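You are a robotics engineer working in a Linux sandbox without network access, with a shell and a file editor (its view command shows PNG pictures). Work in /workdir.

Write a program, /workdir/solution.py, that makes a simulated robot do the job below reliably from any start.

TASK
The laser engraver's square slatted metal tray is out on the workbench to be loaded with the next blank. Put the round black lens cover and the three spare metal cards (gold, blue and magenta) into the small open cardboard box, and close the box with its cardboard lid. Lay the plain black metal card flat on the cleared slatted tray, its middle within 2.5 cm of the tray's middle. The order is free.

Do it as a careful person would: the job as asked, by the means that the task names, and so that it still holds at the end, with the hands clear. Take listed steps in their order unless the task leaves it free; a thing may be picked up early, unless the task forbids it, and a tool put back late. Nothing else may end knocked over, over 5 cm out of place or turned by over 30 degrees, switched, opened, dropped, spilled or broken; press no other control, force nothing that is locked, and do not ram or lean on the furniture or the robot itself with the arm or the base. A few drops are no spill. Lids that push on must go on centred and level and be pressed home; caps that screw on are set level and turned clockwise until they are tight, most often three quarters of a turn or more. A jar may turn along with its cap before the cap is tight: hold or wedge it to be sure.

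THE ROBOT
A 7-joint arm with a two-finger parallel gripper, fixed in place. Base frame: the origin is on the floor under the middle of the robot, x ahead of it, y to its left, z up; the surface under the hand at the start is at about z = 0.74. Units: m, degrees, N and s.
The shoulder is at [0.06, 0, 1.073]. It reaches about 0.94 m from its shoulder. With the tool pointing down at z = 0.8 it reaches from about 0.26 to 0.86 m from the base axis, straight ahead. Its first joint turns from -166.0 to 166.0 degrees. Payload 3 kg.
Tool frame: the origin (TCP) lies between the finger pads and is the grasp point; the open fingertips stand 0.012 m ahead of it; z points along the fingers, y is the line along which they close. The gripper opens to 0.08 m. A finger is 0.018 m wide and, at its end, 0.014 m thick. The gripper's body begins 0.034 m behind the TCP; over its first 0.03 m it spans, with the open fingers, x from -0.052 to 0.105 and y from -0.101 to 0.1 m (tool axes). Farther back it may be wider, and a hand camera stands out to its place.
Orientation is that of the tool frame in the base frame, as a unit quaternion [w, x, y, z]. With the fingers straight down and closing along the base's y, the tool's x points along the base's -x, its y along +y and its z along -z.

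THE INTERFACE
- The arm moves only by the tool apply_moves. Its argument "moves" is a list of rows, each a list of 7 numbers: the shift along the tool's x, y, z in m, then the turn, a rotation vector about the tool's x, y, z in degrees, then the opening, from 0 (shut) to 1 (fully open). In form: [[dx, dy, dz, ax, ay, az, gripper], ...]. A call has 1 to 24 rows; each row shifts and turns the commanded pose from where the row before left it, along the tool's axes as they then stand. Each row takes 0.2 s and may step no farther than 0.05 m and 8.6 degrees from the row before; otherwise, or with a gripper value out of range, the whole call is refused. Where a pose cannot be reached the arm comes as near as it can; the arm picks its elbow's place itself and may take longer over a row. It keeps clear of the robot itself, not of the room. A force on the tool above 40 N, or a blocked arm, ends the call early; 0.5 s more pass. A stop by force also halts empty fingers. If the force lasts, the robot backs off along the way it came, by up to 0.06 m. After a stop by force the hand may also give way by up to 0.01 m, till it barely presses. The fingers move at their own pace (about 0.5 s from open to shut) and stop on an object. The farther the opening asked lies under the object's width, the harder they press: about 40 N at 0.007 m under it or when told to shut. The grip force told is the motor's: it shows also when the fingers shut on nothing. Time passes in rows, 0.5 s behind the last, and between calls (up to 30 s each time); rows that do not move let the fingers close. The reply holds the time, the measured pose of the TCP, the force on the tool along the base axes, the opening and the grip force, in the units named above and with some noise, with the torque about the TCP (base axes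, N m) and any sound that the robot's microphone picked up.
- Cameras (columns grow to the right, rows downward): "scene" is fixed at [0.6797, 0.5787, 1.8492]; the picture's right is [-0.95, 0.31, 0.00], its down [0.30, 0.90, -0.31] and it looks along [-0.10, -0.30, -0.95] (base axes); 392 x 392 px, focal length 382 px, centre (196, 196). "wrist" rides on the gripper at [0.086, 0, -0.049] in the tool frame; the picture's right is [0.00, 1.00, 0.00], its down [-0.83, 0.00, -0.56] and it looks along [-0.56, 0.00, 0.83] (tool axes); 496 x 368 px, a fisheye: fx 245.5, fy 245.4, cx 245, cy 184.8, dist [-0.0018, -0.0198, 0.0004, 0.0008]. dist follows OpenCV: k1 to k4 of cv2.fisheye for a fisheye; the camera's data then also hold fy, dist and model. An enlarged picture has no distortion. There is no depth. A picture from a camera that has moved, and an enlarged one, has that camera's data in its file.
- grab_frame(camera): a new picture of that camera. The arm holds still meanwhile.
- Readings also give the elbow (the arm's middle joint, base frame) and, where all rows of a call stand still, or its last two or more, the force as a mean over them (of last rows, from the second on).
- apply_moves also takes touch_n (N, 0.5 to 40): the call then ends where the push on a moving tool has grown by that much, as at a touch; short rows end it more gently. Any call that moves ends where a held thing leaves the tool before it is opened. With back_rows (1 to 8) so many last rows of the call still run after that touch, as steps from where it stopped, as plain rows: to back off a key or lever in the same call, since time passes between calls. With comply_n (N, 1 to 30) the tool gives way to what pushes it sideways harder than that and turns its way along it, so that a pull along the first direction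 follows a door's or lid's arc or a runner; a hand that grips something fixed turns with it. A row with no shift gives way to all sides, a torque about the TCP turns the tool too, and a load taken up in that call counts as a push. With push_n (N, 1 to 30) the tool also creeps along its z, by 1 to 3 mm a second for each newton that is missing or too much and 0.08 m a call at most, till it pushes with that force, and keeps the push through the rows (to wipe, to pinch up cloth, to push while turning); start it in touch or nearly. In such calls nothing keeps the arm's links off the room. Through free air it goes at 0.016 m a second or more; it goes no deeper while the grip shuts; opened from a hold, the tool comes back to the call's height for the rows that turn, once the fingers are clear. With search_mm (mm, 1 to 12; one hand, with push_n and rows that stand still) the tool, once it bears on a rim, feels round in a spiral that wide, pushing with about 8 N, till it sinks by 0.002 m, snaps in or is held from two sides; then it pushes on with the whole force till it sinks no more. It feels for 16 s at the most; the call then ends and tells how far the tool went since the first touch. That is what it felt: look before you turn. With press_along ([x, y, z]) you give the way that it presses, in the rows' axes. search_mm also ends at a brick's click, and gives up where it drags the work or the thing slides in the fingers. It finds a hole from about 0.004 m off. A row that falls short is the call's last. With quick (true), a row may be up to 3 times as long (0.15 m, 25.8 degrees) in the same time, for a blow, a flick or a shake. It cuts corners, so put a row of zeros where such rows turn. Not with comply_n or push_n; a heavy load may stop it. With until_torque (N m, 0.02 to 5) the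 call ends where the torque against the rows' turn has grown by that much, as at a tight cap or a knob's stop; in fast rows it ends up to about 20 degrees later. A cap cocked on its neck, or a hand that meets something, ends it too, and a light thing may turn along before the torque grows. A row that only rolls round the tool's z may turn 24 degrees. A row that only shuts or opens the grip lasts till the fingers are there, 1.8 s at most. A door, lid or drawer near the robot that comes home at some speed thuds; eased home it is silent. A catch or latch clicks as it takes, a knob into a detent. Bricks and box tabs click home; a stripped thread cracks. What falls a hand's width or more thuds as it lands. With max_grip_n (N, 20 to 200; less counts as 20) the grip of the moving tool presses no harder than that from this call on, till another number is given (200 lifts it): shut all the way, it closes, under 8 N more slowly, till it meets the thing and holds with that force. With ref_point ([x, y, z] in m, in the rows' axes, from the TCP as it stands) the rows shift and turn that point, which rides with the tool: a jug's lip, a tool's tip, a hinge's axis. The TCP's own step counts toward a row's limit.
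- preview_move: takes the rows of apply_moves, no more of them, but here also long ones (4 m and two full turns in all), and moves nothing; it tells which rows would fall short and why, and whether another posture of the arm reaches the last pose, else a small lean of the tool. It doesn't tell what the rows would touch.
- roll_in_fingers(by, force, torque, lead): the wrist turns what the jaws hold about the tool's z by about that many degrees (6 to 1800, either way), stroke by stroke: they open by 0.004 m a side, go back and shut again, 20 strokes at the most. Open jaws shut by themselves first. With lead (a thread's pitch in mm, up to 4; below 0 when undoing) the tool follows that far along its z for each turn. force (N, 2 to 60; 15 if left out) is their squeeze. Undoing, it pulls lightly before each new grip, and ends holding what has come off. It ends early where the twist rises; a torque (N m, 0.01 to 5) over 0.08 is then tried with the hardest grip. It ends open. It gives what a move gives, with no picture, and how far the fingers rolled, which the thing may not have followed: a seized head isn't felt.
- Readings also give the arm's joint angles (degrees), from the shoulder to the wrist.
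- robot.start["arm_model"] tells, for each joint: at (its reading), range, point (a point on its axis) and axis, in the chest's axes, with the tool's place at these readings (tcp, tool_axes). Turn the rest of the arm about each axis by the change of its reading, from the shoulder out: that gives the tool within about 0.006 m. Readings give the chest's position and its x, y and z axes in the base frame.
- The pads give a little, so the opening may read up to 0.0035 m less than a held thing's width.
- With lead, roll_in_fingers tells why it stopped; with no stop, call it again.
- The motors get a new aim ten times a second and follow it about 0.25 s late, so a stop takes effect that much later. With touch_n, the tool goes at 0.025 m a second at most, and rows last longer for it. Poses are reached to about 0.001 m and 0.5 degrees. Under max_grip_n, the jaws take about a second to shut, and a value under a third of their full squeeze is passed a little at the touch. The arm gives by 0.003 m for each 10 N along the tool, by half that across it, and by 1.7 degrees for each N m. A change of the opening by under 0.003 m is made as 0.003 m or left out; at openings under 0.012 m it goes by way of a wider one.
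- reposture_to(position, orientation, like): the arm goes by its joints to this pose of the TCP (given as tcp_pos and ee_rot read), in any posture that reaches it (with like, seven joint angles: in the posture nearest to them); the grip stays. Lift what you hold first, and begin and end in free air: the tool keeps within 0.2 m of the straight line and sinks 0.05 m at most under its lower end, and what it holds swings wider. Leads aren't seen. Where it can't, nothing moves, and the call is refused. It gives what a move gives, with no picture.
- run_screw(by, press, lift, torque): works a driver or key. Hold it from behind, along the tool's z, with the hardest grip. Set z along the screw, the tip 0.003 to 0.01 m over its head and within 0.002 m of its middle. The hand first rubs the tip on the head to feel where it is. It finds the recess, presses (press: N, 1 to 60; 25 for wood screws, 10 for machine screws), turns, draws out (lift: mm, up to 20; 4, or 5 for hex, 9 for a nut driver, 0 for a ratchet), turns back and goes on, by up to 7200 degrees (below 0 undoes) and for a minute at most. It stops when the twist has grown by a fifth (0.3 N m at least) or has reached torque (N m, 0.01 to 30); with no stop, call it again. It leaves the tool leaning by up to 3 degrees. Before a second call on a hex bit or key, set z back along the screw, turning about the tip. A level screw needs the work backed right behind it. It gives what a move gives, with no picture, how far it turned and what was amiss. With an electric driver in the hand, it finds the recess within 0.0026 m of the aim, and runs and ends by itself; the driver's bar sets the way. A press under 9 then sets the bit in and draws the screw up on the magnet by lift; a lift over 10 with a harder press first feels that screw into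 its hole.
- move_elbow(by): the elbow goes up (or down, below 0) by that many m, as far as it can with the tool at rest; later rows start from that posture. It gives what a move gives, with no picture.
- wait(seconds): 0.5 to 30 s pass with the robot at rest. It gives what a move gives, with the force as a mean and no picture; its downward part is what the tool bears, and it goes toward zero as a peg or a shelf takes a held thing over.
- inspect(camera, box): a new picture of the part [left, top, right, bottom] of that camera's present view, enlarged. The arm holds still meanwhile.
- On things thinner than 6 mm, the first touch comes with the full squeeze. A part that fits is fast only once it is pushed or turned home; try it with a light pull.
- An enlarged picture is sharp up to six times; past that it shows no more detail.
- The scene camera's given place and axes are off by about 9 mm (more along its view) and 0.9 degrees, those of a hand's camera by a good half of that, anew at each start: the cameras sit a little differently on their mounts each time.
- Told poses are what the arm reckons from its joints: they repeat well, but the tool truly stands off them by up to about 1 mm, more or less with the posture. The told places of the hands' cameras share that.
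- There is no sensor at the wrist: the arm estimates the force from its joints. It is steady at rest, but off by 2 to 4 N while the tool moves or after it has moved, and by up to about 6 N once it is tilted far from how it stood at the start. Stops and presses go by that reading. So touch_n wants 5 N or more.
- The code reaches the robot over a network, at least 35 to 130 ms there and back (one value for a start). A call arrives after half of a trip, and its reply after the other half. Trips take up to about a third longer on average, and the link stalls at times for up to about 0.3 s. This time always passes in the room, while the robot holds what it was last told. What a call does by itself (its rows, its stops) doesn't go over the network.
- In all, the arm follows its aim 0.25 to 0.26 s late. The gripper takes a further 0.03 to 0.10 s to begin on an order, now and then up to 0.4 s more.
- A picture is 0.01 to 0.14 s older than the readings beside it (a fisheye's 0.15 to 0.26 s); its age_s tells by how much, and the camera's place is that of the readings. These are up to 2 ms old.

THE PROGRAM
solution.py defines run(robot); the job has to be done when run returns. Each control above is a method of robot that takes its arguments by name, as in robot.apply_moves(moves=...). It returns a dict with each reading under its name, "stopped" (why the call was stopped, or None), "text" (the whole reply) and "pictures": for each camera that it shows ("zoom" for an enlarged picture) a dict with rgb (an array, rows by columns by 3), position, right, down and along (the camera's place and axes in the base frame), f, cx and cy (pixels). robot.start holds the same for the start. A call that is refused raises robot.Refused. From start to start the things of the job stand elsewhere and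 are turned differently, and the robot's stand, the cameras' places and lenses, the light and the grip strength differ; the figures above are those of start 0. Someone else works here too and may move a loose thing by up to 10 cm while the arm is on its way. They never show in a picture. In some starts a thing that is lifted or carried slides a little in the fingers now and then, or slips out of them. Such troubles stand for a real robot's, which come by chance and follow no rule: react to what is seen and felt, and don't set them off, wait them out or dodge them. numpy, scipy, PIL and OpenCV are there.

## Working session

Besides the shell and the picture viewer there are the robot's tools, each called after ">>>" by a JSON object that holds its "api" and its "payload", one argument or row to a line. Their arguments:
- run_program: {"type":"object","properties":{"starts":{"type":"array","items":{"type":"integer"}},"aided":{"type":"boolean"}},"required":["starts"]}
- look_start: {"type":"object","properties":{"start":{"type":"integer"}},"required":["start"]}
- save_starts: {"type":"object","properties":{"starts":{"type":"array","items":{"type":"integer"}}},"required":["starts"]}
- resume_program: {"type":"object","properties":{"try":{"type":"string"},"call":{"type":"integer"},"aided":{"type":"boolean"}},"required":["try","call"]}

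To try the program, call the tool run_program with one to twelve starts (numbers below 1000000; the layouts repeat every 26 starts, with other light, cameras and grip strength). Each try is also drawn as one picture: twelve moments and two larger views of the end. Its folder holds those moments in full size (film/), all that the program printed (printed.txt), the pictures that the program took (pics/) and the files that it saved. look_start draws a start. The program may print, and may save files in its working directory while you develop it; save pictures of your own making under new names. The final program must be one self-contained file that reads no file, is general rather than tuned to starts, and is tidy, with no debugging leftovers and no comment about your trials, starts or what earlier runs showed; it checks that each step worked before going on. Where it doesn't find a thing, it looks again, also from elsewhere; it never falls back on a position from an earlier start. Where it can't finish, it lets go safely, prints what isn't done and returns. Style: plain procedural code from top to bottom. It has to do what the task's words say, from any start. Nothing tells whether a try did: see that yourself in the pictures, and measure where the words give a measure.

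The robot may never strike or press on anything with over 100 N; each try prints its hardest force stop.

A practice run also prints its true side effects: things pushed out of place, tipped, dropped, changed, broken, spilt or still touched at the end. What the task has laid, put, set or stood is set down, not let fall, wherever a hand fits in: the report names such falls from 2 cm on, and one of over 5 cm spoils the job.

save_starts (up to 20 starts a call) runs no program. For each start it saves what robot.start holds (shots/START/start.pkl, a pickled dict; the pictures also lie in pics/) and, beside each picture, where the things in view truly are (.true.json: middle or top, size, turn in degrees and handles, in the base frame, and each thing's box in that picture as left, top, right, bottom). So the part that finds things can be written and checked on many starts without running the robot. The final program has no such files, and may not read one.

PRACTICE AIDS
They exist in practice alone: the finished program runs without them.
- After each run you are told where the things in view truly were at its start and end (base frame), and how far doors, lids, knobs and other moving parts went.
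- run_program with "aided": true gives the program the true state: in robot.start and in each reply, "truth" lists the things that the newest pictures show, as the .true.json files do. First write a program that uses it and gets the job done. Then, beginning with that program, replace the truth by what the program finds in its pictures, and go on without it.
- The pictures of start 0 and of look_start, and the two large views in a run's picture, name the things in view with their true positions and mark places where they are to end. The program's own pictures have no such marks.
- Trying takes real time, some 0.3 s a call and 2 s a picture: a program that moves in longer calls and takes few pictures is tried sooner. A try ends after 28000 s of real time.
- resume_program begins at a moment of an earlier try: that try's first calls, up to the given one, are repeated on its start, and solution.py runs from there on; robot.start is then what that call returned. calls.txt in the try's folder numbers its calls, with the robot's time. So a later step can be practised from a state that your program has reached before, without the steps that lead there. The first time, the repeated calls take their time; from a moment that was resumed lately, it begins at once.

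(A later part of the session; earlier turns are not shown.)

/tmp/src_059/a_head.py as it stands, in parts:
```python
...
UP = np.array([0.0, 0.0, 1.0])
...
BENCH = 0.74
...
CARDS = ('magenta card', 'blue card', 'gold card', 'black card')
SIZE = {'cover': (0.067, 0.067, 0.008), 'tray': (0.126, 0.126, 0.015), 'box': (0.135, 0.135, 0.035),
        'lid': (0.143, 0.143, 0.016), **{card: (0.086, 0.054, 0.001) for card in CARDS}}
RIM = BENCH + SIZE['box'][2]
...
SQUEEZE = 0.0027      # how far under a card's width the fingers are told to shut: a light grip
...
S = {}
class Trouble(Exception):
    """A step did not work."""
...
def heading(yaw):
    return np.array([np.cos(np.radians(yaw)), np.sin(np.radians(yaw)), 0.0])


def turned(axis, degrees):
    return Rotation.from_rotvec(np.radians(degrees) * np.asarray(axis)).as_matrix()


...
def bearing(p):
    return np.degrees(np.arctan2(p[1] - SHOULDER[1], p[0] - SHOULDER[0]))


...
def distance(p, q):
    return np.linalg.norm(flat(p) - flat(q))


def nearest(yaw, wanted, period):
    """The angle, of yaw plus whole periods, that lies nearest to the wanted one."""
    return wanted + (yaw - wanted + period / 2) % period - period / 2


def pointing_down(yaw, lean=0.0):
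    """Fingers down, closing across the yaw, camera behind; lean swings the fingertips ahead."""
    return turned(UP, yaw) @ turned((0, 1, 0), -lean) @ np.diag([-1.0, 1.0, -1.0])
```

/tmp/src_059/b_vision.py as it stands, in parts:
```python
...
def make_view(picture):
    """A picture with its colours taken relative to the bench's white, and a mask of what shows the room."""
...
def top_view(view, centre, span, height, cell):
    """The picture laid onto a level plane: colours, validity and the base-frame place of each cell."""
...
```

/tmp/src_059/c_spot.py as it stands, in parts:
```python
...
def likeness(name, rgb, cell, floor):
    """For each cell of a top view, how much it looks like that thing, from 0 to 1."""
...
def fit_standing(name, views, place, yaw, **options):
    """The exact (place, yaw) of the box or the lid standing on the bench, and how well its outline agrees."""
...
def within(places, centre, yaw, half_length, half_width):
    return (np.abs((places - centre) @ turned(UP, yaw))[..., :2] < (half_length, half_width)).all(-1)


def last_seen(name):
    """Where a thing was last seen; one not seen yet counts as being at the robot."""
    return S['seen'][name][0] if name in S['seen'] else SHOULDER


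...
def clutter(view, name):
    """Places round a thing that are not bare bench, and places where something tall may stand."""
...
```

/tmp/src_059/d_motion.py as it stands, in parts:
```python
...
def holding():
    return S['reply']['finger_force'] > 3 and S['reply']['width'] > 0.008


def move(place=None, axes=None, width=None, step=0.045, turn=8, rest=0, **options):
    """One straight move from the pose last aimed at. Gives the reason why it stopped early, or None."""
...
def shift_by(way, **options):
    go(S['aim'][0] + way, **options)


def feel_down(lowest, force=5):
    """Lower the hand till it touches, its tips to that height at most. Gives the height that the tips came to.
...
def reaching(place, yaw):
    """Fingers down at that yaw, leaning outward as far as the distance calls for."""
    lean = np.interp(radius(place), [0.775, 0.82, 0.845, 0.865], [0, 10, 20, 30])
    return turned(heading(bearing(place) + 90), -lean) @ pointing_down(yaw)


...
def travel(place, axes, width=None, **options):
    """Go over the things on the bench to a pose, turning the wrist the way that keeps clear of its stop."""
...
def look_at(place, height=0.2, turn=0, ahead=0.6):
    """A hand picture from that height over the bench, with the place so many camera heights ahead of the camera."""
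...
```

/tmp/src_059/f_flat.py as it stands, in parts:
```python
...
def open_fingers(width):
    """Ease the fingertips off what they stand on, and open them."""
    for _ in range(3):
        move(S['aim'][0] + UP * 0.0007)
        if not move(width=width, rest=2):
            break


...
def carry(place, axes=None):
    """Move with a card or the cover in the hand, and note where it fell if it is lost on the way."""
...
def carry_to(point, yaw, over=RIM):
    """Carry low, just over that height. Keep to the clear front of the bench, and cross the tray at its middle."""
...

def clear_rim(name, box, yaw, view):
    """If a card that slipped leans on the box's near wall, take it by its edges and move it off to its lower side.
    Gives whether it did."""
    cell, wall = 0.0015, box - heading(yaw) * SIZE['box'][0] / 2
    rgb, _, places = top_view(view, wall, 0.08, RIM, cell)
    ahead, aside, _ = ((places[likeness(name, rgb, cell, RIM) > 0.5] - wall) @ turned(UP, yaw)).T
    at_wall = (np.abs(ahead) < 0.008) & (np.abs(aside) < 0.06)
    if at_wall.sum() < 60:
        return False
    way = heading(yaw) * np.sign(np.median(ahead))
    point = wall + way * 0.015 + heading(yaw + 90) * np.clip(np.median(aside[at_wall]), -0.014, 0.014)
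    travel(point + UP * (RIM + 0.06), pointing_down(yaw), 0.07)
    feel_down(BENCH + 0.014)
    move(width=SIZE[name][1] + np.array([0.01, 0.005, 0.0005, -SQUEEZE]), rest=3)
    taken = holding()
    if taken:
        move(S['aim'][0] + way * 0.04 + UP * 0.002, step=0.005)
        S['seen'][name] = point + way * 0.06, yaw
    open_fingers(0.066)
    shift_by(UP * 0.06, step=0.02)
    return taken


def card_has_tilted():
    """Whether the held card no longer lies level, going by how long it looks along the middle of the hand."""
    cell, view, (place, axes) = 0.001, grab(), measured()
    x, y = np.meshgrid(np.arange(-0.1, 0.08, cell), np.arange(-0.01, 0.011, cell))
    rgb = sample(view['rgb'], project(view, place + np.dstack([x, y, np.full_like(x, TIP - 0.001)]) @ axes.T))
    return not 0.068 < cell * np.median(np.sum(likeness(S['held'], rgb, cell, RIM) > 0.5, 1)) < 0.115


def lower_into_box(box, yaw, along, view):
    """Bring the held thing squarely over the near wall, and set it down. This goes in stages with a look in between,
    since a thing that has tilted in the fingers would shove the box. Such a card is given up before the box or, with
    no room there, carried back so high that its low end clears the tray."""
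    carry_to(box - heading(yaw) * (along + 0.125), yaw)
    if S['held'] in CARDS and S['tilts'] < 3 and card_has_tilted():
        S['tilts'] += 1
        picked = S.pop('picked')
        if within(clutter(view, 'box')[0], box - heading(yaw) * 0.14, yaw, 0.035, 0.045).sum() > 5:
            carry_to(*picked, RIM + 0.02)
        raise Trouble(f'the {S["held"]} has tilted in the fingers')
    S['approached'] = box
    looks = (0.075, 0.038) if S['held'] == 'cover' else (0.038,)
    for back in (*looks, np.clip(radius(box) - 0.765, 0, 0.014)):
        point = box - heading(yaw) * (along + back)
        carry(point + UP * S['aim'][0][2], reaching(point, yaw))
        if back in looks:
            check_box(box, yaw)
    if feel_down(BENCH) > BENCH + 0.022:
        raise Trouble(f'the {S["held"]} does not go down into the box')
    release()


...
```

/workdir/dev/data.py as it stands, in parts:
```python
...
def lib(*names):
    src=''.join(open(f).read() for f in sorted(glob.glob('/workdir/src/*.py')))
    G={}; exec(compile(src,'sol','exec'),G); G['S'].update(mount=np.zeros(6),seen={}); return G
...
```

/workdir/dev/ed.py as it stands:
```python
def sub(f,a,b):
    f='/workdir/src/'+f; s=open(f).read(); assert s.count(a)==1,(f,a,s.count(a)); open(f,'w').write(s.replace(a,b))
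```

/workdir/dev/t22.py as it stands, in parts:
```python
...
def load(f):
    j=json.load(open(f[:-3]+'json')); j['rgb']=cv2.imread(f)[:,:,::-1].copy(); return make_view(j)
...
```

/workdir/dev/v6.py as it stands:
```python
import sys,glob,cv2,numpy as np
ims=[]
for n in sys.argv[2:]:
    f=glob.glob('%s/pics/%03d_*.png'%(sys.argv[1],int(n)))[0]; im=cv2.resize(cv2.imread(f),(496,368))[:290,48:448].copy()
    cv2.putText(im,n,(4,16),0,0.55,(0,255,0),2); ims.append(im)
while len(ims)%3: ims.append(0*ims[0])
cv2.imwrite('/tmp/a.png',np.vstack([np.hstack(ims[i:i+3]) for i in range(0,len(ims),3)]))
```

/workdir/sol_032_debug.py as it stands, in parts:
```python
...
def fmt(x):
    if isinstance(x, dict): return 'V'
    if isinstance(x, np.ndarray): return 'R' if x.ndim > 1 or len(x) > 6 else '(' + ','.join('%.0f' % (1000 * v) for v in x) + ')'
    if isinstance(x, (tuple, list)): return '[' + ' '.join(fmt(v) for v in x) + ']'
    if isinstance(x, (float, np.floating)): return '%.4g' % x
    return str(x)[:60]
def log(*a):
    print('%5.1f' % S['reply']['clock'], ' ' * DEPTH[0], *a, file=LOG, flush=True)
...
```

>>> {"api": "run_program", "payload": {
  "starts": [2080,2081,2082,2083,2084,2085,2086,2087,2088,2089,2090,2091]
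}}

```text
start 2080: the program ran to its end; ended at 377 s after 237 calls; force stops 0; side effects: none; picture: runs/059_start2080/film.png
truly, at the start (base frame, m): black lens cover middle [0.53, 0.25, 0.759], turned -90.0 degrees; small mailing box middle [0.808, 0.074, 0.757], turned -166.0 degrees; metal card middle [0.452, 0.706, 0.74], turned 173.0 degrees; metal card middle [0.569, 0.099, 0.74], turned -66.0 degrees; metal card middle [0.447, -0.142, 0.74], turned 75.0 degrees; mailing box lid middle [0.596, -0.115, 0.748], turned -64.0 degrees; metal card middle [0.565, 0.522, 0.74], turned -90.0 degrees; slatted laser bed top [0.53, 0.25, 0.755], turned -89.0 degrees; slatted aluminium tray middle [0.53, 0.25, 0.747], turned -90.0 degrees
truly, at the end (base frame, m): small mailing box middle [0.812, 0.069, 0.757], turned -166.0 degrees; mailing box lid middle [0.812, 0.069, 0.771], turned -76.0 degrees; metal card middle [0.526, 0.242, 0.755], turned -90.0 degrees; slatted laser bed top [0.531, 0.247, 0.755], turned -89.0 degrees; slatted aluminium tray middle [0.531, 0.247, 0.747], turned -90.0 degrees; grey spacer middle [0.738, 0.283, 0.748], turned -90.0 degrees
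truly, parts that move: amber laser shield slides from 0 (shut) to 165 (open) mm: 165 at the start, 165 to 165 on the way, 165 at the end; laser stop button slides from 0 (shut) to 5 (open) mm: 0 at the start, 0 to 0 on the way, 0 at the end
Done.

start 2081: the program ran to its end; ended at 626 s after 466 calls; force stops 0; side effects: none; picture: runs/059_start2081/film.png
truly, at the start (base frame, m): black lens cover middle [0.375, 0.516, 0.759], turned -45.0 degrees; small mailing box middle [0.608, 0.509, 0.757], turned -45.0 degrees; metal card middle [0.12, 0.626, 0.74], turned 30.0 degrees; metal card middle [0.517, 0.301, 0.74], turned 62.0 degrees; metal card middle [0.672, 0.19, 0.74], turned 33.0 degrees; mailing box lid middle [0.73, 0.357, 0.748], turned -74.0 degrees; metal card middle [0.172, 0.767, 0.74], turned -45.0 degrees; slatted laser bed top [0.375, 0.516, 0.755], turned -44.0 degrees
truly, at the end (base frame, m): black lens cover middle [0.623, 0.547, 0.749], turned -54.0 degrees; small mailing box middle [0.609, 0.521, 0.757], turned -38.0 degrees; metal card middle [0.529, 0.431, 0.74], turned -40.0 degrees; metal card middle [0.607, 0.522, 0.744], turned 142.0 degrees; metal card middle [0.551, 0.439, 0.76], turned 142.0 degrees; mailing box lid middle [0.812, 0.382, 0.748], turned -74.0 degrees; metal card middle [0.373, 0.514, 0.755], turned -46.0 degrees; slatted laser bed top [0.375, 0.516, 0.755], turned -44.0 degrees; slatted aluminium tray middle [0.375, 0.516, 0.747], turned -45.0 degrees
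truly, parts that move: amber laser shield slides from 0 (shut) to 165 (open) mm: 165 at the start, 165 to 165 on the way, 165 at the end
Trying again: the arm stopped in row 4: the held thing left the tool; the commanded pose is now the measured one
Trying again: the arm stopped in row 5: the held thing left the tool; the commanded pose is now the measured one
Trying again: the arm stopped in row 5: the held thing left the tool; the commanded pose is now the measured one
Trying again: the gold card is not to be seen
Trying again: the gold card is not to be seen
Trying again: the gold card is not to be seen
Trying again: the gold card is not to be seen
Trying again: the gold card is not to be seen
Trying again: the gold card is not to be seen
Trying again: the gold card is not to be seen
Trying again: the gold card is not to be seen
Trying again: the gold card is not to be seen
Not done: the gold card is not in the box; the box is not closed

start 2082: the program ran to its end; ended at 339 s after 225 calls; force stops 0; side effects: none; picture: runs/059_start2082/film.png
truly, at the start (base frame, m): black lens cover middle [0.268, 0.552, 0.759], turned -45.0 degrees; small mailing box middle [0.631, 0.52, 0.757], turned 48.0 degrees; metal card middle [0.004, 0.843, 0.74], turned -122.0 degrees; metal card middle [0.311, 0.403, 0.74], turned -127.0 degrees; metal card middle [0.455, 0.369, 0.74], turned -10.0 degrees; mailing box lid middle [0.556, 0.241, 0.748], turned -72.0 degrees; metal card middle [0.303, 0.688, 0.74], turned -45.0 degrees; slatted laser bed top [0.268, 0.552, 0.755], turned -44.0 degrees
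truly, at the end (base frame, m): small mailing box middle [0.637, 0.518, 0.757], turned 48.0 degrees; mailing box lid middle [0.637, 0.518, 0.771], turned -42.0 degrees; metal card middle [0.268, 0.546, 0.755], turned -44.0 degrees; slatted laser bed top [0.27, 0.551, 0.755], turned -44.0 degrees; slatted aluminium tray middle [0.27, 0.551, 0.747], turned -45.0 degrees
truly, parts that move: amber laser shield slides from 0 (shut) to 165 (open) mm: 165 at the start, 165 to 165 on the way, 165 at the end; material dial turns from -50 (shut) to 50 (open) degrees: -50 at the start, -50 to -50 on the way, -50 at the end
Done.

start 2083: the program ran to its end; ended at 424 s after 281 calls; force stops 0; side effects: none; picture: runs/059_start2083/film.png
truly, at the start (base frame, m): black lens cover middle [0.375, 0.516, 0.759], turned -45.0 degrees; small mailing box middle [0.631, 0.504, 0.757], turned -22.0 degrees; metal card middle [0.015, 0.841, 0.74], turned -65.0 degrees; metal card middle [0.563, 0.272, 0.74], turned -35.0 degrees; metal card middle [0.649, 0.217, 0.74], turned -117.0 degrees; mailing box lid middle [0.764, 0.302, 0.748], turned -45.0 degrees; metal card middle [0.218, 0.75, 0.74], turned -45.0 degrees; slatted laser bed top [0.375, 0.516, 0.755], turned -44.0 degrees; slatted aluminium tray middle [0.375, 0.516, 0.747], turned -45.0 degrees
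truly, at the end (base frame, m): small mailing box middle [0.639, 0.506, 0.757], turned -23.0 degrees; mailing box lid middle [0.639, 0.506, 0.771], turned -22.0 degrees; metal card middle [0.372, 0.512, 0.755], turned -46.0 degrees; slatted laser bed top [0.376, 0.516, 0.755], turned -44.0 degrees; slatted aluminium tray middle [0.376, 0.516, 0.747], turned -45.0 degrees
truly, parts that move: amber laser shield slides from 0 (shut) to 165 (open) mm: 165 at the start, 165 to 165 on the way, 165 at the end; laser stop button slides from 0 (shut) to 5 (open) mm: 0 at the start, 0 to 0 on the way, 0 at the end
Trying again: the arm stopped in row 4: the held thing left the tool; the commanded pose is now the measured one
Done.

start 2084: the program ran to its end; ended at 379 s after 250 calls; force stops 0; side effects: none; picture: runs/059_start2084/film.png
truly, at the start (base frame, m): black lens cover middle [0.63, 0.15, 0.759], turned -90.0 degrees; small mailing box middle [0.849, -0.058, 0.757], turned 167.0 degrees; metal card middle [0.74, 0.465, 0.74], turned -167.0 degrees; metal card middle [0.62, 0.033, 0.74], turned -102.0 degrees; metal card middle [0.652, -0.134, 0.74], turned -95.0 degrees; mailing box lid middle [0.71, -0.28, 0.748], turned -33.0 degrees; metal card middle [0.594, 0.369, 0.74], turned -90.0 degrees; slatted laser bed top [0.63, 0.15, 0.755], turned -89.0 degrees; slatted aluminium tray middle [0.63, 0.15, 0.747], turned -90.0 degrees
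truly, at the end (base frame, m): small mailing box middle [0.858, -0.065, 0.757], turned 168.0 degrees; mailing box lid middle [0.859, -0.064, 0.771], turned -12.0 degrees; metal card middle [0.625, 0.151, 0.755], turned -90.0 degrees; slatted laser bed top [0.63, 0.151, 0.755], turned -89.0 degrees; slatted aluminium tray middle [0.63, 0.151, 0.747], turned -90.0 degrees
truly, parts that move: amber laser shield slides from 0 (shut) to 165 (open) mm: 165 at the start, 165 to 165 on the way, 165 at the end; laser stop button slides from 0 (shut) to 5 (open) mm: 0 at the start, 0 to 0 on the way, 0 at the end
Done.

start 2085: the program ran to its end; ended at 387 s after 258 calls; force stops 1, the hardest at 40 N; side effects: none; picture: runs/059_start2085/film.png
truly, at the start (base frame, m): black lens cover middle [0.63, 0.15, 0.759], turned -90.0 degrees; small mailing box middle [0.809, -0.109, 0.757], turned 137.0 degrees; metal card middle [0.721, 0.557, 0.74], turned 33.0 degrees; metal card middle [0.556, 0.008, 0.74], turned -68.0 degrees; metal card middle [0.602, -0.102, 0.74], turned -163.0 degrees; mailing box lid middle [0.595, -0.242, 0.748], turned -96.0 degrees; metal card middle [0.543, 0.344, 0.74], turned -90.0 degrees; slatted laser bed top [0.63, 0.15, 0.755], turned -89.0 degrees; slatted aluminium tray middle [0.63, 0.15, 0.747], turned -90.0 degrees
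truly, at the end (base frame, m): small mailing box middle [0.808, -0.104, 0.757], turned 138.0 degrees; mailing box lid middle [0.808, -0.104, 0.771], turned -42.0 degrees; metal card middle [0.626, 0.147, 0.755], turned -90.0 degrees; slatted laser bed top [0.63, 0.15, 0.755], turned -89.0 degrees; slatted aluminium tray middle [0.63, 0.15, 0.747], turned -90.0 degrees
truly, parts that move: amber laser shield slides from 0 (shut) to 165 (open) mm: 165 at the start, 165 to 165 on the way, 165 at the end; laser stop button slides from 0 (shut) to 5 (open) mm: 0 at the start, 0 to 0 on the way, 0 at the end
Done.

start 2086: the program ran to its end; ended at 345 s after 229 calls; force stops 0; side effects: none; picture: runs/059_start2086/film.png
truly, at the start (base frame, m): black lens cover middle [0.304, 0.516, 0.759], turned -45.0 degrees; small mailing box middle [0.643, 0.532, 0.757], turned -59.0 degrees; metal card middle [0.228, 0.621, 0.74], turned -163.0 degrees; metal card middle [0.363, 0.392, 0.74], turned -116.0 degrees; metal card middle [0.511, 0.424, 0.74], turned -119.0 degrees; mailing box lid middle [0.587, 0.255, 0.748], turned 17.0 degrees; metal card middle [0.291, 0.706, 0.74], turned -45.0 degrees; slatted laser bed top [0.304, 0.516, 0.755], turned -44.0 degrees
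truly, at the end (base frame, m): small mailing box middle [0.655, 0.533, 0.757], turned -59.0 degrees; mailing box lid middle [0.655, 0.533, 0.771], turned 31.0 degrees; metal card middle [0.3, 0.515, 0.755], turned -44.0 degrees; slatted laser bed top [0.304, 0.516, 0.755], turned -44.0 degrees; slatted aluminium tray middle [0.304, 0.516, 0.747], turned -45.0 degrees
truly, parts that move: amber laser shield slides from 0 (shut) to 165 (open) mm: 165 at the start, 165 to 165 on the way, 165 at the end; laser stop button slides from 0 (shut) to 5 (open) mm: 0 at the start, 0 to 0 on the way, 0 at the end
Done.

start 2087: the program ran to its end; ended at 418 s after 283 calls; force stops 0; side effects: none; picture: runs/059_start2087/film.png
truly, at the start (base frame, m): black lens cover middle [0.587, -0.304, 0.759], turned -135.0 degrees; small mailing box middle [0.576, -0.579, 0.757], turned -67.0 degrees; metal card middle [0.929, -0.017, 0.74], turned 112.0 degrees; metal card middle [0.426, -0.412, 0.74], turned -167.0 degrees; metal card middle [0.252, -0.614, 0.74], turned 170.0 degrees; mailing box lid middle [0.385, -0.704, 0.748], turned -113.0 degrees; metal card middle [0.807, -0.19, 0.74], turned -135.0 degrees; slatted laser bed top [0.587, -0.304, 0.755], turned -134.0 degrees; slatted aluminium tray middle [0.587, -0.304, 0.747], turned -135.0 degrees
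truly, at the end (base frame, m): small mailing box middle [0.577, -0.576, 0.757], turned -67.0 degrees; mailing box lid middle [0.577, -0.577, 0.771], turned -67.0 degrees; metal card middle [0.584, -0.3, 0.755], turned -134.0 degrees; slatted laser bed top [0.587, -0.304, 0.755], turned -134.0 degrees; slatted aluminium tray middle [0.587, -0.304, 0.747], turned -135.0 degrees
truly, parts that move: amber laser shield slides from 0 (shut) to 165 (open) mm: 165 at the start, 165 to 165 on the way, 165 at the end; laser stop button slides from 0 (shut) to 5 (open) mm: 0 at the start, 0 to 0 on the way, 0 at the end
Done.

start 2088: the program ran to its end; ended at 358 s after 237 calls; force stops 0; side effects: none; picture: runs/059_start2088/film.png
truly, at the start (base frame, m): black lens cover middle [0.339, 0.41, 0.759], turned -45.0 degrees; small mailing box middle [0.634, 0.442, 0.757], turned 140.0 degrees; metal card middle [0.082, 0.792, 0.74], turned 62.0 degrees; metal card middle [0.448, 0.275, 0.74], turned 111.0 degrees; metal card middle [0.485, 0.16, 0.74], turned 73.0 degrees; mailing box lid middle [0.652, 0.214, 0.748], turned -146.0 degrees; metal card middle [0.143, 0.702, 0.74], turned -45.0 degrees; slatted laser bed top [0.339, 0.41, 0.755], turned -44.0 degrees; slatted aluminium tray middle [0.339, 0.41, 0.747], turned -45.0 degrees; grey spacer middle [0.462, 0.581, 0.748], turned -45.0 degrees
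truly, at the end (base frame, m): small mailing box middle [0.64, 0.441, 0.757], turned 140.0 degrees; mailing box lid middle [0.641, 0.44, 0.771], turned -130.0 degrees; metal card middle [0.333, 0.409, 0.755], turned -44.0 degrees; slatted laser bed top [0.339, 0.411, 0.755], turned -44.0 degrees; slatted aluminium tray middle [0.339, 0.411, 0.747], turned -45.0 degrees; grey spacer middle [0.462, 0.581, 0.748], turned -45.0 degrees
truly, parts that move: amber laser shield slides from 0 (shut) to 165 (open) mm: 165 at the start, 165 to 165 on the way, 165 at the end; laser power switch turns from -12 (shut) to 12 (open) degrees: 12 at the start, 12 to 12 on the way, 12 at the end; laser stop button slides from 0 (shut) to 5 (open) mm: 0 at the start, 0 to 0 on the way, 0 at the end
Done.

start 2089: the program ran to its end; ended at 334 s after 223 calls; force stops 0; side effects: none; picture: runs/059_start2089/film.png
truly, at the start (base frame, m): black lens cover middle [0.339, 0.339, 0.759], turned -45.0 degrees; small mailing box middle [0.701, 0.38, 0.757], turned -30.0 degrees; metal card middle [0.086, 0.571, 0.74], turned -5.0 degrees; metal card middle [0.495, 0.214, 0.74], turned 155.0 degrees; metal card middle [0.462, 0.095, 0.74], turned -153.0 degrees; mailing box lid middle [0.668, 0.046, 0.748], turned -111.0 degrees; metal card middle [0.256, 0.447, 0.74], turned -45.0 degrees; slatted laser bed top [0.339, 0.339, 0.755], turned -44.0 degrees; slatted aluminium tray middle [0.339, 0.339, 0.747], turned -45.0 degrees
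truly, at the end (base frame, m): small mailing box middle [0.7, 0.384, 0.757], turned -30.0 degrees; mailing box lid middle [0.7, 0.384, 0.771], turned -120.0 degrees; metal card middle [0.334, 0.339, 0.755], turned -46.0 degrees; slatted laser bed top [0.34, 0.339, 0.755], turned -44.0 degrees; slatted aluminium tray middle [0.34, 0.339, 0.747], turned -45.0 degrees; grey spacer middle [0.462, 0.51, 0.748], turned -45.0 degrees; grey spacer middle [0.504, 0.552, 0.748], turned -45.0 degrees
truly, parts that move: amber laser shield slides from 0 (shut) to 165 (open) mm: 165 at the start, 165 to 165 on the way, 165 at the end; laser stop button slides from 0 (shut) to 5 (open) mm: 0 at the start, 0 to 0 on the way, 0 at the end
Done.

start 2090: the program ran to its end; ended at 360 s after 229 calls; force stops 0; side effects: none; picture: runs/059_start2090/film.png
truly, at the start (base frame, m): black lens cover middle [0.339, 0.481, 0.759], turned -45.0 degrees; small mailing box middle [0.636, 0.469, 0.757], turned 110.0 degrees; metal card middle [0.246, 0.625, 0.74], turned 102.0 degrees; metal card middle [0.53, 0.26, 0.74], turned 105.0 degrees; metal card middle [0.578, 0.141, 0.74], turned 165.0 degrees; mailing box lid middle [0.729, 0.24, 0.748], turned -21.0 degrees; metal card middle [0.0, 0.717, 0.74], turned -45.0 degrees; slatted laser bed top [0.339, 0.481, 0.755], turned -44.0 degrees
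truly, at the end (base frame, m): small mailing box middle [0.632, 0.473, 0.757], turned 109.0 degrees; mailing box lid middle [0.631, 0.473, 0.771], turned 19.0 degrees; metal card middle [0.339, 0.477, 0.755], turned -46.0 degrees; slatted laser bed top [0.339, 0.481, 0.755], turned -44.0 degrees; slatted aluminium tray middle [0.339, 0.481, 0.747], turned -45.0 degrees
truly, parts that move: amber laser shield slides from 0 (shut) to 165 (open) mm: 165 at the start, 165 to 165 on the way, 165 at the end; laser stop button slides from 0 (shut) to 5 (open) mm: 0 at the start, 0 to 0 on the way, 0 at the end
Done.

start 2091: the program ran to its end; ended at 313 s after 211 calls; force stops 1, the hardest at 40 N; side effects: none; picture: runs/059_start2091/film.png
truly, at the start (base frame, m): black lens cover middle [0.269, 0.481, 0.759], turned -45.0 degrees; small mailing box middle [0.642, 0.502, 0.757], turned -45.0 degrees; metal card middle [0.076, 0.662, 0.74], turned -119.0 degrees; metal card middle [0.327, 0.334, 0.74], turned -70.0 degrees; metal card middle [0.41, 0.29, 0.74], turned -72.0 degrees; mailing box lid middle [0.584, 0.235, 0.748], turned 45.0 degrees; metal card middle [0.18, 0.719, 0.74], turned -45.0 degrees; slatted laser bed top [0.269, 0.481, 0.755], turned -44.0 degrees; slatted aluminium tray middle [0.269, 0.481, 0.747], turned -45.0 degrees; grey spacer middle [0.391, 0.651, 0.748], turned -45.0 degrees
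truly, at the end (base frame, m): small mailing box middle [0.647, 0.501, 0.757], turned -45.0 degrees; mailing box lid middle [0.647, 0.501, 0.771], turned 45.0 degrees; metal card middle [0.264, 0.478, 0.755], turned -44.0 degrees; slatted laser bed top [0.268, 0.481, 0.755], turned -44.0 degrees; slatted aluminium tray middle [0.268, 0.481, 0.747], turned -45.0 degrees; grey spacer middle [0.391, 0.651, 0.748], turned -45.0 degrees
truly, parts that move: amber laser shield slides from 0 (shut) to 165 (open) mm: 165 at the start, 165 to 165 on the way, 165 at the end; laser power switch turns from -12 (shut) to 12 (open) degrees: 12 at the start, 12 to 12 on the way, 12 at the end; laser stop button slides from 0 (shut) to 5 (open) mm: 0 at the start, 0 to 0 on the way, 0 at the end
Done.
```

View /workdir/runs/059_start2081/film.png

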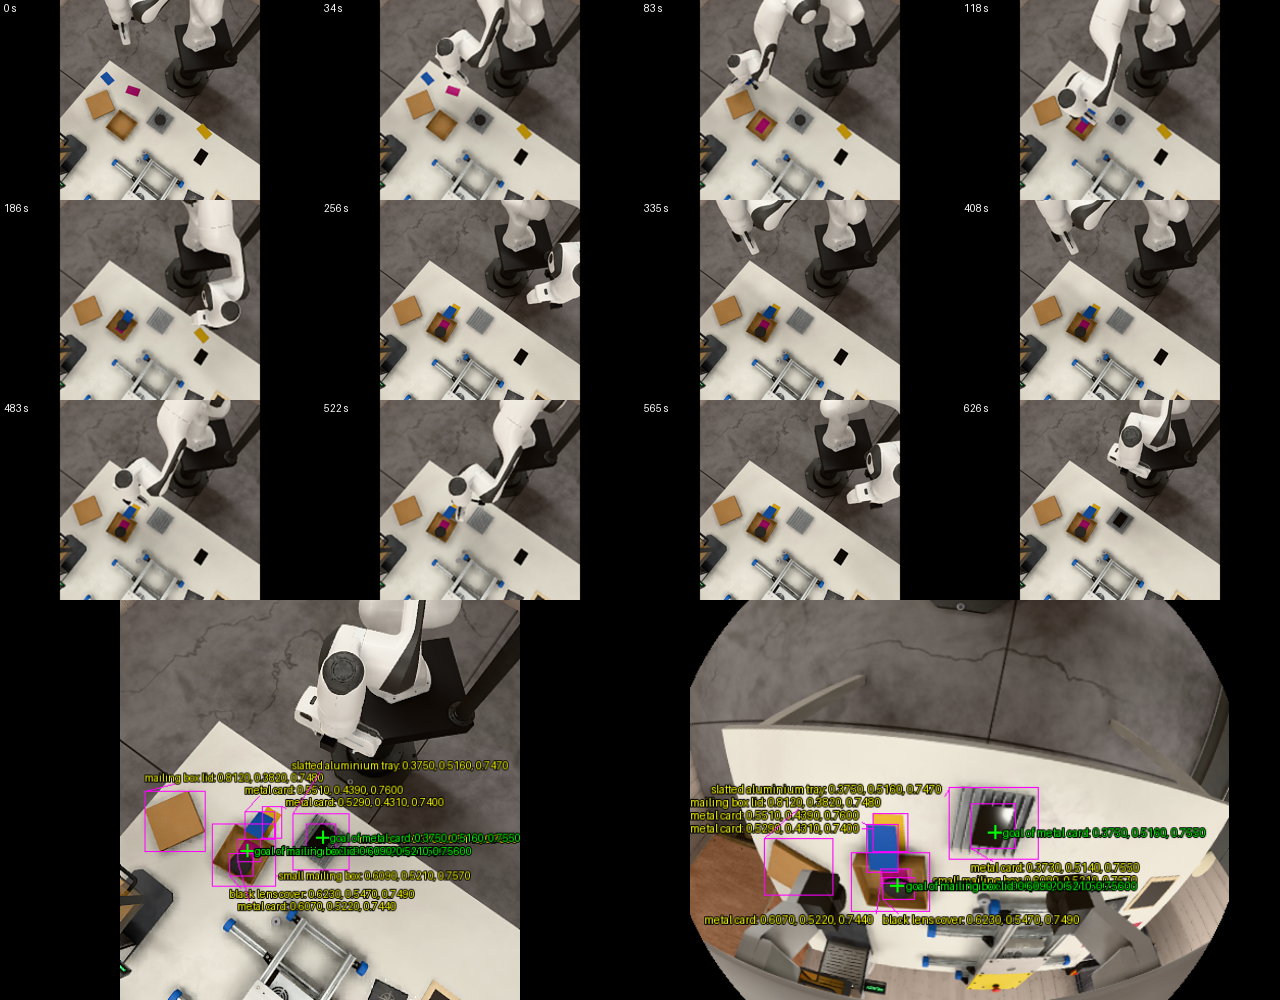

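```bash
cd /workdir && python3 - <<'EOF'
import glob,os
d='runs/059_start2081'
calls=[l.split() for l in open(d+'/calls.txt')]
g=[c for c in calls if c[3]=='grab_frame']
p=sorted(os.path.basename(f)[:-4] for f in glob.glob(d+'/pics/*.png'))[2:]
print(' '.join('%s@%s'%(a.replace('_wrist',''),b[1]) for a,b in zip(p,g))[:1100])
EOF
```

```text
002@3.7 003_scene@3.8 005@6.0 007@8.4 008_scene@8.5 011@15.6 013@17.7 015@19.7 018@22.8 020@25.8 023@28.9 025@31.4 028@34.1 042@52.5 044@54.2 055@66.0 057@67.7 060@70.7 079@94.8 081@97.2 095@111.8 102@118.2 115@133.5 117@135.9 119@137.5 131@151.9 133@153.2 145@165.9 148@167.5 150@171.2 163@186.0 175@204.3 182@210.5 184@212.1 196@225.9 208@241.8 210@243.6 213@246.6 216@251.7 218@255.6 219_scene@255.7 221@258.1 223@261.1 224_scene@261.2 226@265.0 228@266.6 230@269.6 233@274.7 236@277.6 238@279.4 240@281.1 242@284.1 245@289.3 248@293.3 249_scene@293.4 251@295.8 253@298.2 254_scene@298.2 256@301.3 258@302.9 260@305.8 263@311.0 265@314.0 268@315.9 270@317.6 272@320.6 275@325.8 277@329.7 278_scene@329.8 280@332.0 282@335.1 283_scene@335.1 285@338.9 287@340.4 289@343.4 292@348.5 294@351.5 297@353.4 299@355.1 301@358.1 304@363.3 306@367.0 307_scene@367.1 309@369.5 311@371.8 312_scene@371.9 314@375.0 316@376.6 318@379.5 321@384.7 323@387.6 325@389.6 327@391.3 330@394.3 333@399.4 335@403.4 336_scene@403.5 338@405.9 340@408.1 341_scene@408.2 343@411.3 345@412.9 347@415.9 350@421.0 352@424.2 354
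```

```bash
cd /workdir && python3 dev/v6.py runs/059_start2081 81 95 102 115 117 131 133 145 148 && sed -n 66,112p runs/059_start2081/calls.txt | awk '{printf "%s:%s:%s ", $1,$2,substr($4,1,1)}'
```

```text
66:97.1:a 67:97.2:g 68:98.9:a 69:99.8:a 70:102.8:a 71:104.7:a 72:106.1:a 73:106.9:a 74:108.2:a 75:109.4:a 76:110.6:a 77:111.7:a 78:111.8:g 79:113.2:a 80:114.0:a 81:115.3:a 82:116.7:a 83:118.1:a 84:118.2:g 85:119.6:a 86:120.4:a 87:124.0:a 88:125.9:a 89:127.9:a 90:128.7:a 91:130.0:a 92:131.2:a 93:132.1:a 94:133.5:a 95:133.5:g 96:135.8:a 97:135.9:g 98:137.4:a 99:137.5:g 100:138.9:a 101:139.7:a 102:142.7:a 103:144.4:a 104:146.2:a 105:147.3:a 106:148.9:a 107:150.5:a 108:151.8:a 109:151.9:g 110:153.1:a 111:153.2:g 112:154.4:a 
```

View /tmp/a.png

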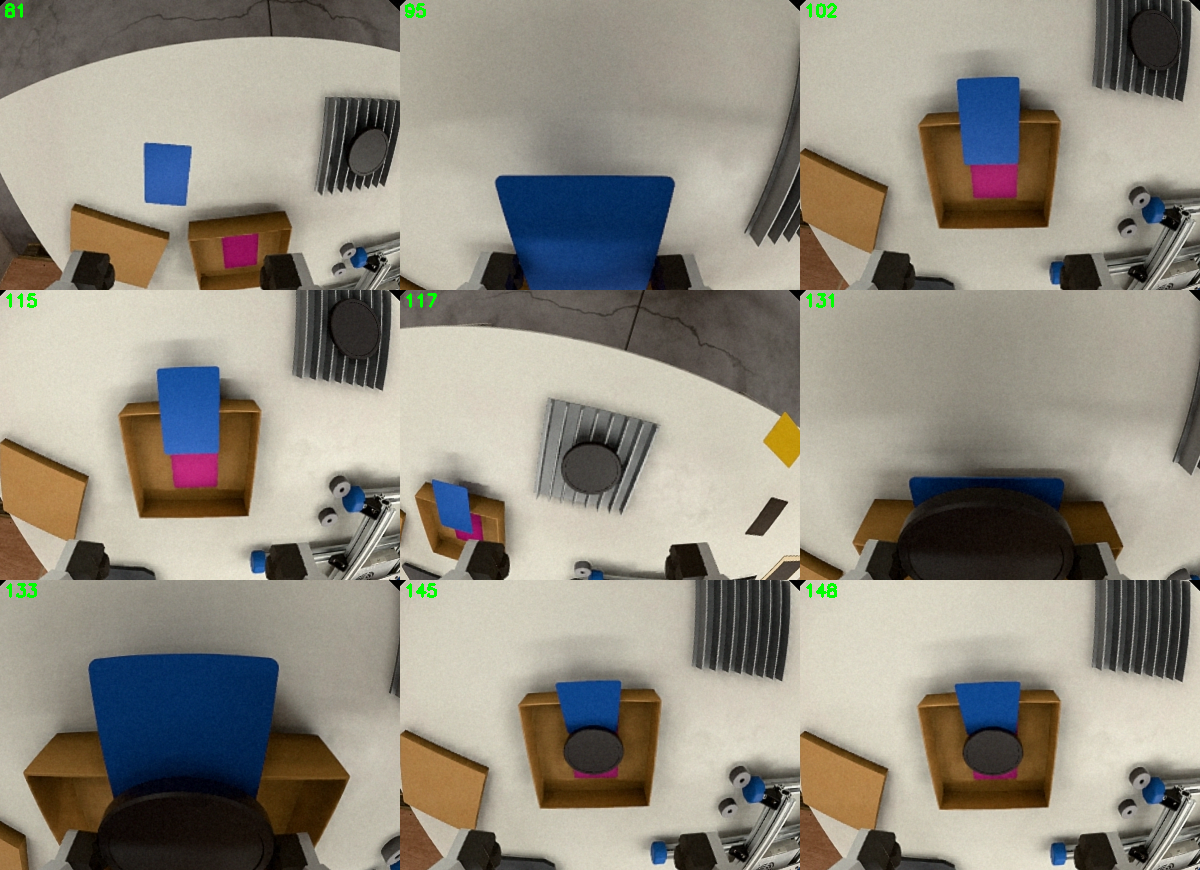

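```bash
cd /workdir && cat dev/force_lean.py; cat dev/data.py | head -30; cat runs/059_start2081/pics/102_wrist.json | head -c 700; cat > dev/t35.py <<'EOF'
import sys,json; sys.path.insert(0,'dev')
from data import *
G=lib(); globals().update({k:v for k,v in (G if isinstance(G,dict) else vars(G)).items() if not k.startswith('__')})
from PIL import Image
for n in (102,115):
    f='runs/059_start2081/pics/%03d_wrist'%n
    c=json.load(open(f+'.json')); c['rgb']=np.array(Image.open(f+'.png').convert('RGB'))
    S.update(mount=np.zeros(6),seen={})
    v=make_view(c); box,yaw,a=fit_standing('box',[v],np.array([.608,.509,0]),45)
    cell, wall = 0.0015, box - heading(yaw) * SIZE['box'][0] / 2
    rgb, _, places = top_view(v, wall, 0.08, RIM, cell)
    ahead, aside, _ = ((places[likeness('blue card', rgb, cell, RIM) > 0.5] - wall) @ turned(UP, yaw)).T
    print(box,yaw,a,np.percentile(ahead,[1,50,99]),np.histogram(ahead,np.arange(-.048,.05,.006))[0]*1.5*1.5/6)
EOF
python3 dev/t35.py
```

```text
_carry = carry
DROPS = {}
def carry(place, axes=None):
    name = S['held']
    if name in CARDS and not DROPS.get(name) and 'picked' in S:
        a, R = S['aim']; B = R if axes is None else axes
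        spin = Rotation.from_matrix(R.T @ B).as_rotvec()
        poses = [(a + (place - a) * t, R @ Rotation.from_rotvec(spin * t).as_matrix()) for t in np.linspace(0.05, 1, 20)]
        bad = [(p, Q) for p, Q in poses if a[2] > RIM and rests_on_lid(name, flat(p), np.degrees(np.arctan2(Q[1, 0], Q[0, 0])))]
        if bad and (RNG.random() < 0.6 or covers('box', flat(place))):
            _carry(*bad[RNG.integers(len(bad))]); DROPS[name] = True
            move(width=0.07, rest=2); del S['held']; shift_by(UP * 0.06)
            look_at(last_seen(name)); log('LAID', [(t['centre'], t['tilt']) for t in S['truth'] if 'card' in t['name'] and distance(t['centre'], last_seen(name)) < .05])
            raise Trouble('DROPPED')
    _carry(place, axes)
def get_bearings(_g=get_bearings):
    global RNG
    _g()
    RNG = np.random.default_rng(int(abs(S['seen']['lid'][0][0]) * 1e8))
    find('tray')
    for name in ('magenta card', 'blue card', 'gold card'):
        lid = last_seen('lid'); t0 = S['reply']['clock']
        ok = achieve(stow, name, tries=7)
        old = S['seen']['lid']; new, _, _ = find('lid')
        if DROPS.get(name): print('RESULT', name, ok, 'in %.0f s, lid moved %.0f' % (S['reply']['clock'] - t0, 1000 * distance(new, lid)))
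    raise SystemExit
def run(robot, _r=run):
    try: _r(robot)
    except SystemExit: pass
import pickle,glob,numpy as np,cv2,sys,json
sys.path.insert(0,'/workdir/dev')
import geo
def lib(*names):
    src=''.join(open(f).read() for f in sorted(glob.glob('/workdir/src/*.py')))
    G={}; exec(compile(src,'sol','exec'),G); G['S'].update(mount=np.zeros(6),seen={}); return G
def things(s):
    d,T=geo.load(s%26)
    g=lambda n:[t for t in T if t['name']==n]
    cov=g('black lens cover')[0]; ta=cov['yaw']+90; ey=np.array([-np.sin(np.radians(ta)),np.cos(np.radians(ta)),0])
    out={'cover':cov,'tray':cov,'box':g('small mailing box')[0],'lid':g('mailing box lid')[0]}
    c=d['pictures']['scene']
    for t in g('metal card'):
        u,v=geo.project(c,np.array(t['centre'])).astype(int); 
        if np.dot(t['centre'],ey)>np.dot(cov['centre'],ey): k='black card' if abs((t['yaw']-cov['yaw']+90)%180-90)<1.5 else 'gold card'
        else: k=None
        if k is None:
            best=None
            for c in d['pictures'].values():
                u,v=geo.project(c,np.array(t['centre'])).astype(int)
                p=c['rgb'][max(v-5,0):v+6,max(u-5,0):u+6].reshape(-1,3).astype(float)
                if len(p):
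                    q=p[np.argmax(np.ptp(p,axis=1))]
                    if best is None or np.ptp(q)>np.ptp(best): best=q
            k='blue card' if best[2]>best[0] else 'magenta card'
        out[k]=t
    return {k:(np.array(t['centre'])*[1,1,0],t['yaw']+90) for k,t in out.items()},ta
def sets():
    for f in sorted(glob.glob('/workdir/runs/01[89]_start*/data.pkl')):
        s=int(f.split('start')[1].split('/')[0]); yield s,pickle.load(open(f,'rb')),*things(s)
{"position": [0.4973, 0.4076, 0.989], "right": [-0.6855, 0.7281, -0.0007], "down": [0.602, 0.5673, 0.562], "along": [0.4096, 0.3848, -0.8271], "f": 245.5, "cx": 245.0, "cy": 184.8, "fy": 245.4, "dist": [-0.0018, -0.0198, 0.0004, 0.0008], "model": "fisheye", "age_s": 0.242}[0.60530002 0.50075399 0.        ] 44.63629499919834 0.875 [-0.04038089  0.00120876  0.04442146] [ 0.    50.25  52.875 59.625 55.5   53.625 59.625 54.375 53.625 58.5
 52.875 54.375 58.5   52.125 55.125 28.5  ]
[0.60553228 0.5007435  0.        ] 44.64358853453951 0.875 [-0.04041885  0.0011728   0.04439749] [ 0.    51.75  52.875 59.625 55.5   53.625 59.625 54.    53.625 58.5
 52.875 54.375 58.5   52.125 55.125 27.75 ]
```

```bash
cd /workdir && python3 - <<'EOF'
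import sys
sys.path.insert(0,'dev')
from ed import sub
s=open('src/f_flat.py').read()
old=s[s.index('def clear_rim'):s.index('def card_has_tilted')]
new='''def clear_rim(name, box, yaw, view):
    """If a card that slipped leans or balances on the box's near wall, take it by its edges and move it off to its
    lower side. Gives whether another look is needed."""
    cell, wall = 0.0015, box - heading(yaw) * SIZE['box'][0] / 2
    rgb, _, places = top_view(view, wall, 0.08, RIM, cell)
    ahead, aside, _ = ((places[likeness(name, rgb, cell, RIM) > 0.5] - wall) @ turned(UP, yaw)).T
    at_wall = (np.abs(ahead) < 0.008) & (np.abs(aside) < 0.06)
    if at_wall.sum() < 60:
        return False
    side = np.sign(np.median(ahead))
    way, far = heading(yaw) * side, np.clip(0.012 - np.percentile(side * ahead, 1), 0.04, 0.055)
    point = wall + way * 0.015 + heading(yaw + 90) * np.clip(np.median(aside[at_wall]), -0.014, 0.014)
    for tips in (BENCH + 0.014, RIM - 0.004):
        travel(point + UP * (RIM + 0.06), pointing_down(yaw), 0.07)
        feel_down(tips)
        move(width=SIZE[name][1] + np.array([0.01, 0.005, 0.0005, -SQUEEZE]), rest=3)
        taken = holding()
        if taken:
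            move(S['aim'][0] + way * far + UP * 0.002, step=0.005)
            feel_down(BENCH + 0.014)
            S['seen'][name] = point + way * 0.06, yaw
        open_fingers(0.066)
        shift_by(UP * 0.06, step=0.02)
        if taken:
            return True
    return min(np.sum(ahead[at_wall] < -0.002), np.sum(ahead[at_wall] > 0.002)) > 30


'''
sub('f_flat.py',old,new)
sub('f_flat.py','''    carry_to(box - heading(yaw) * (along + 0.125), yaw)
''','''    room = within(clutter(view, 'box')[0], box - heading(yaw) * 0.14, yaw, 0.035, 0.045).sum() < 6
    carry_to(box - heading(yaw) * (along + 0.125), yaw)
''')
sub('f_flat.py','''        if within(clutter(view, 'box')[0], box - heading(yaw) * 0.14, yaw, 0.035, 0.045).sum() > 5:
''','''        if not room:
''')
EOF
cat > dev/force_rim.py <<'EOF'


DROPPED = {}
_lower = lower_into_box
def lower_into_box(box, yaw, along, view):
    name = S['held']
    if name in CARDS and DROPPED.get(name, 0) < 1:
        DROPPED[name] = DROPPED.get(name, 0) + 1
        carry_to(box - heading(yaw) * (along + 0.125), yaw)
        level = name == 'blue card' or RNG.random() < 0.3
        off = 0.001 + (RNG.uniform(-0.0005, 0.0005) if level else RNG.uniform(-0.03, 0.035))
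        p = box - heading(yaw) * (along + 0.0675 - off)
        carry(p + UP * S['aim'][0][2], reaching(p, yaw))
        if level: feel_down(RIM - 0.004)
        move(width=0.062, rest=2); del S['held']; shift_by(UP * 0.06)
        look_at(box); log('LAID', name, round(off * 1000), [(t['centre'], t['tilt']) for t in S['truth'] if 'card' in t['name'] and distance(t['centre'], p) < .04])
        raise Trouble('DROPPED')
    _lower(box, yaw, along, view)
def lay_black_card():
    look_at(last_seen('box')); box, yaw = S['seen']['box']
    log('FINAL', [(fmt((np.array(t['centre']) - box) @ turned(UP, nearest(yaw, bearing(box), 90))), t['tilt']) for t in S['truth'] if ('card' in t['name'] or 'cover' in t['name']) and distance(t['centre'], box) < .12])
    raise SystemExit
def run(robot, _r=run):
    global RNG, print
    RNG = np.random.default_rng(int(robot.start['pictures']['scene']['rgb'].sum()))
    print = lambda *a, _p=print, **k: _p(*a, **k) if k else log(*a)
    try: _r(robot)
    except SystemExit: pass
EOF
./build.sh debug force_rim
```

```text
1314 solution.py
```

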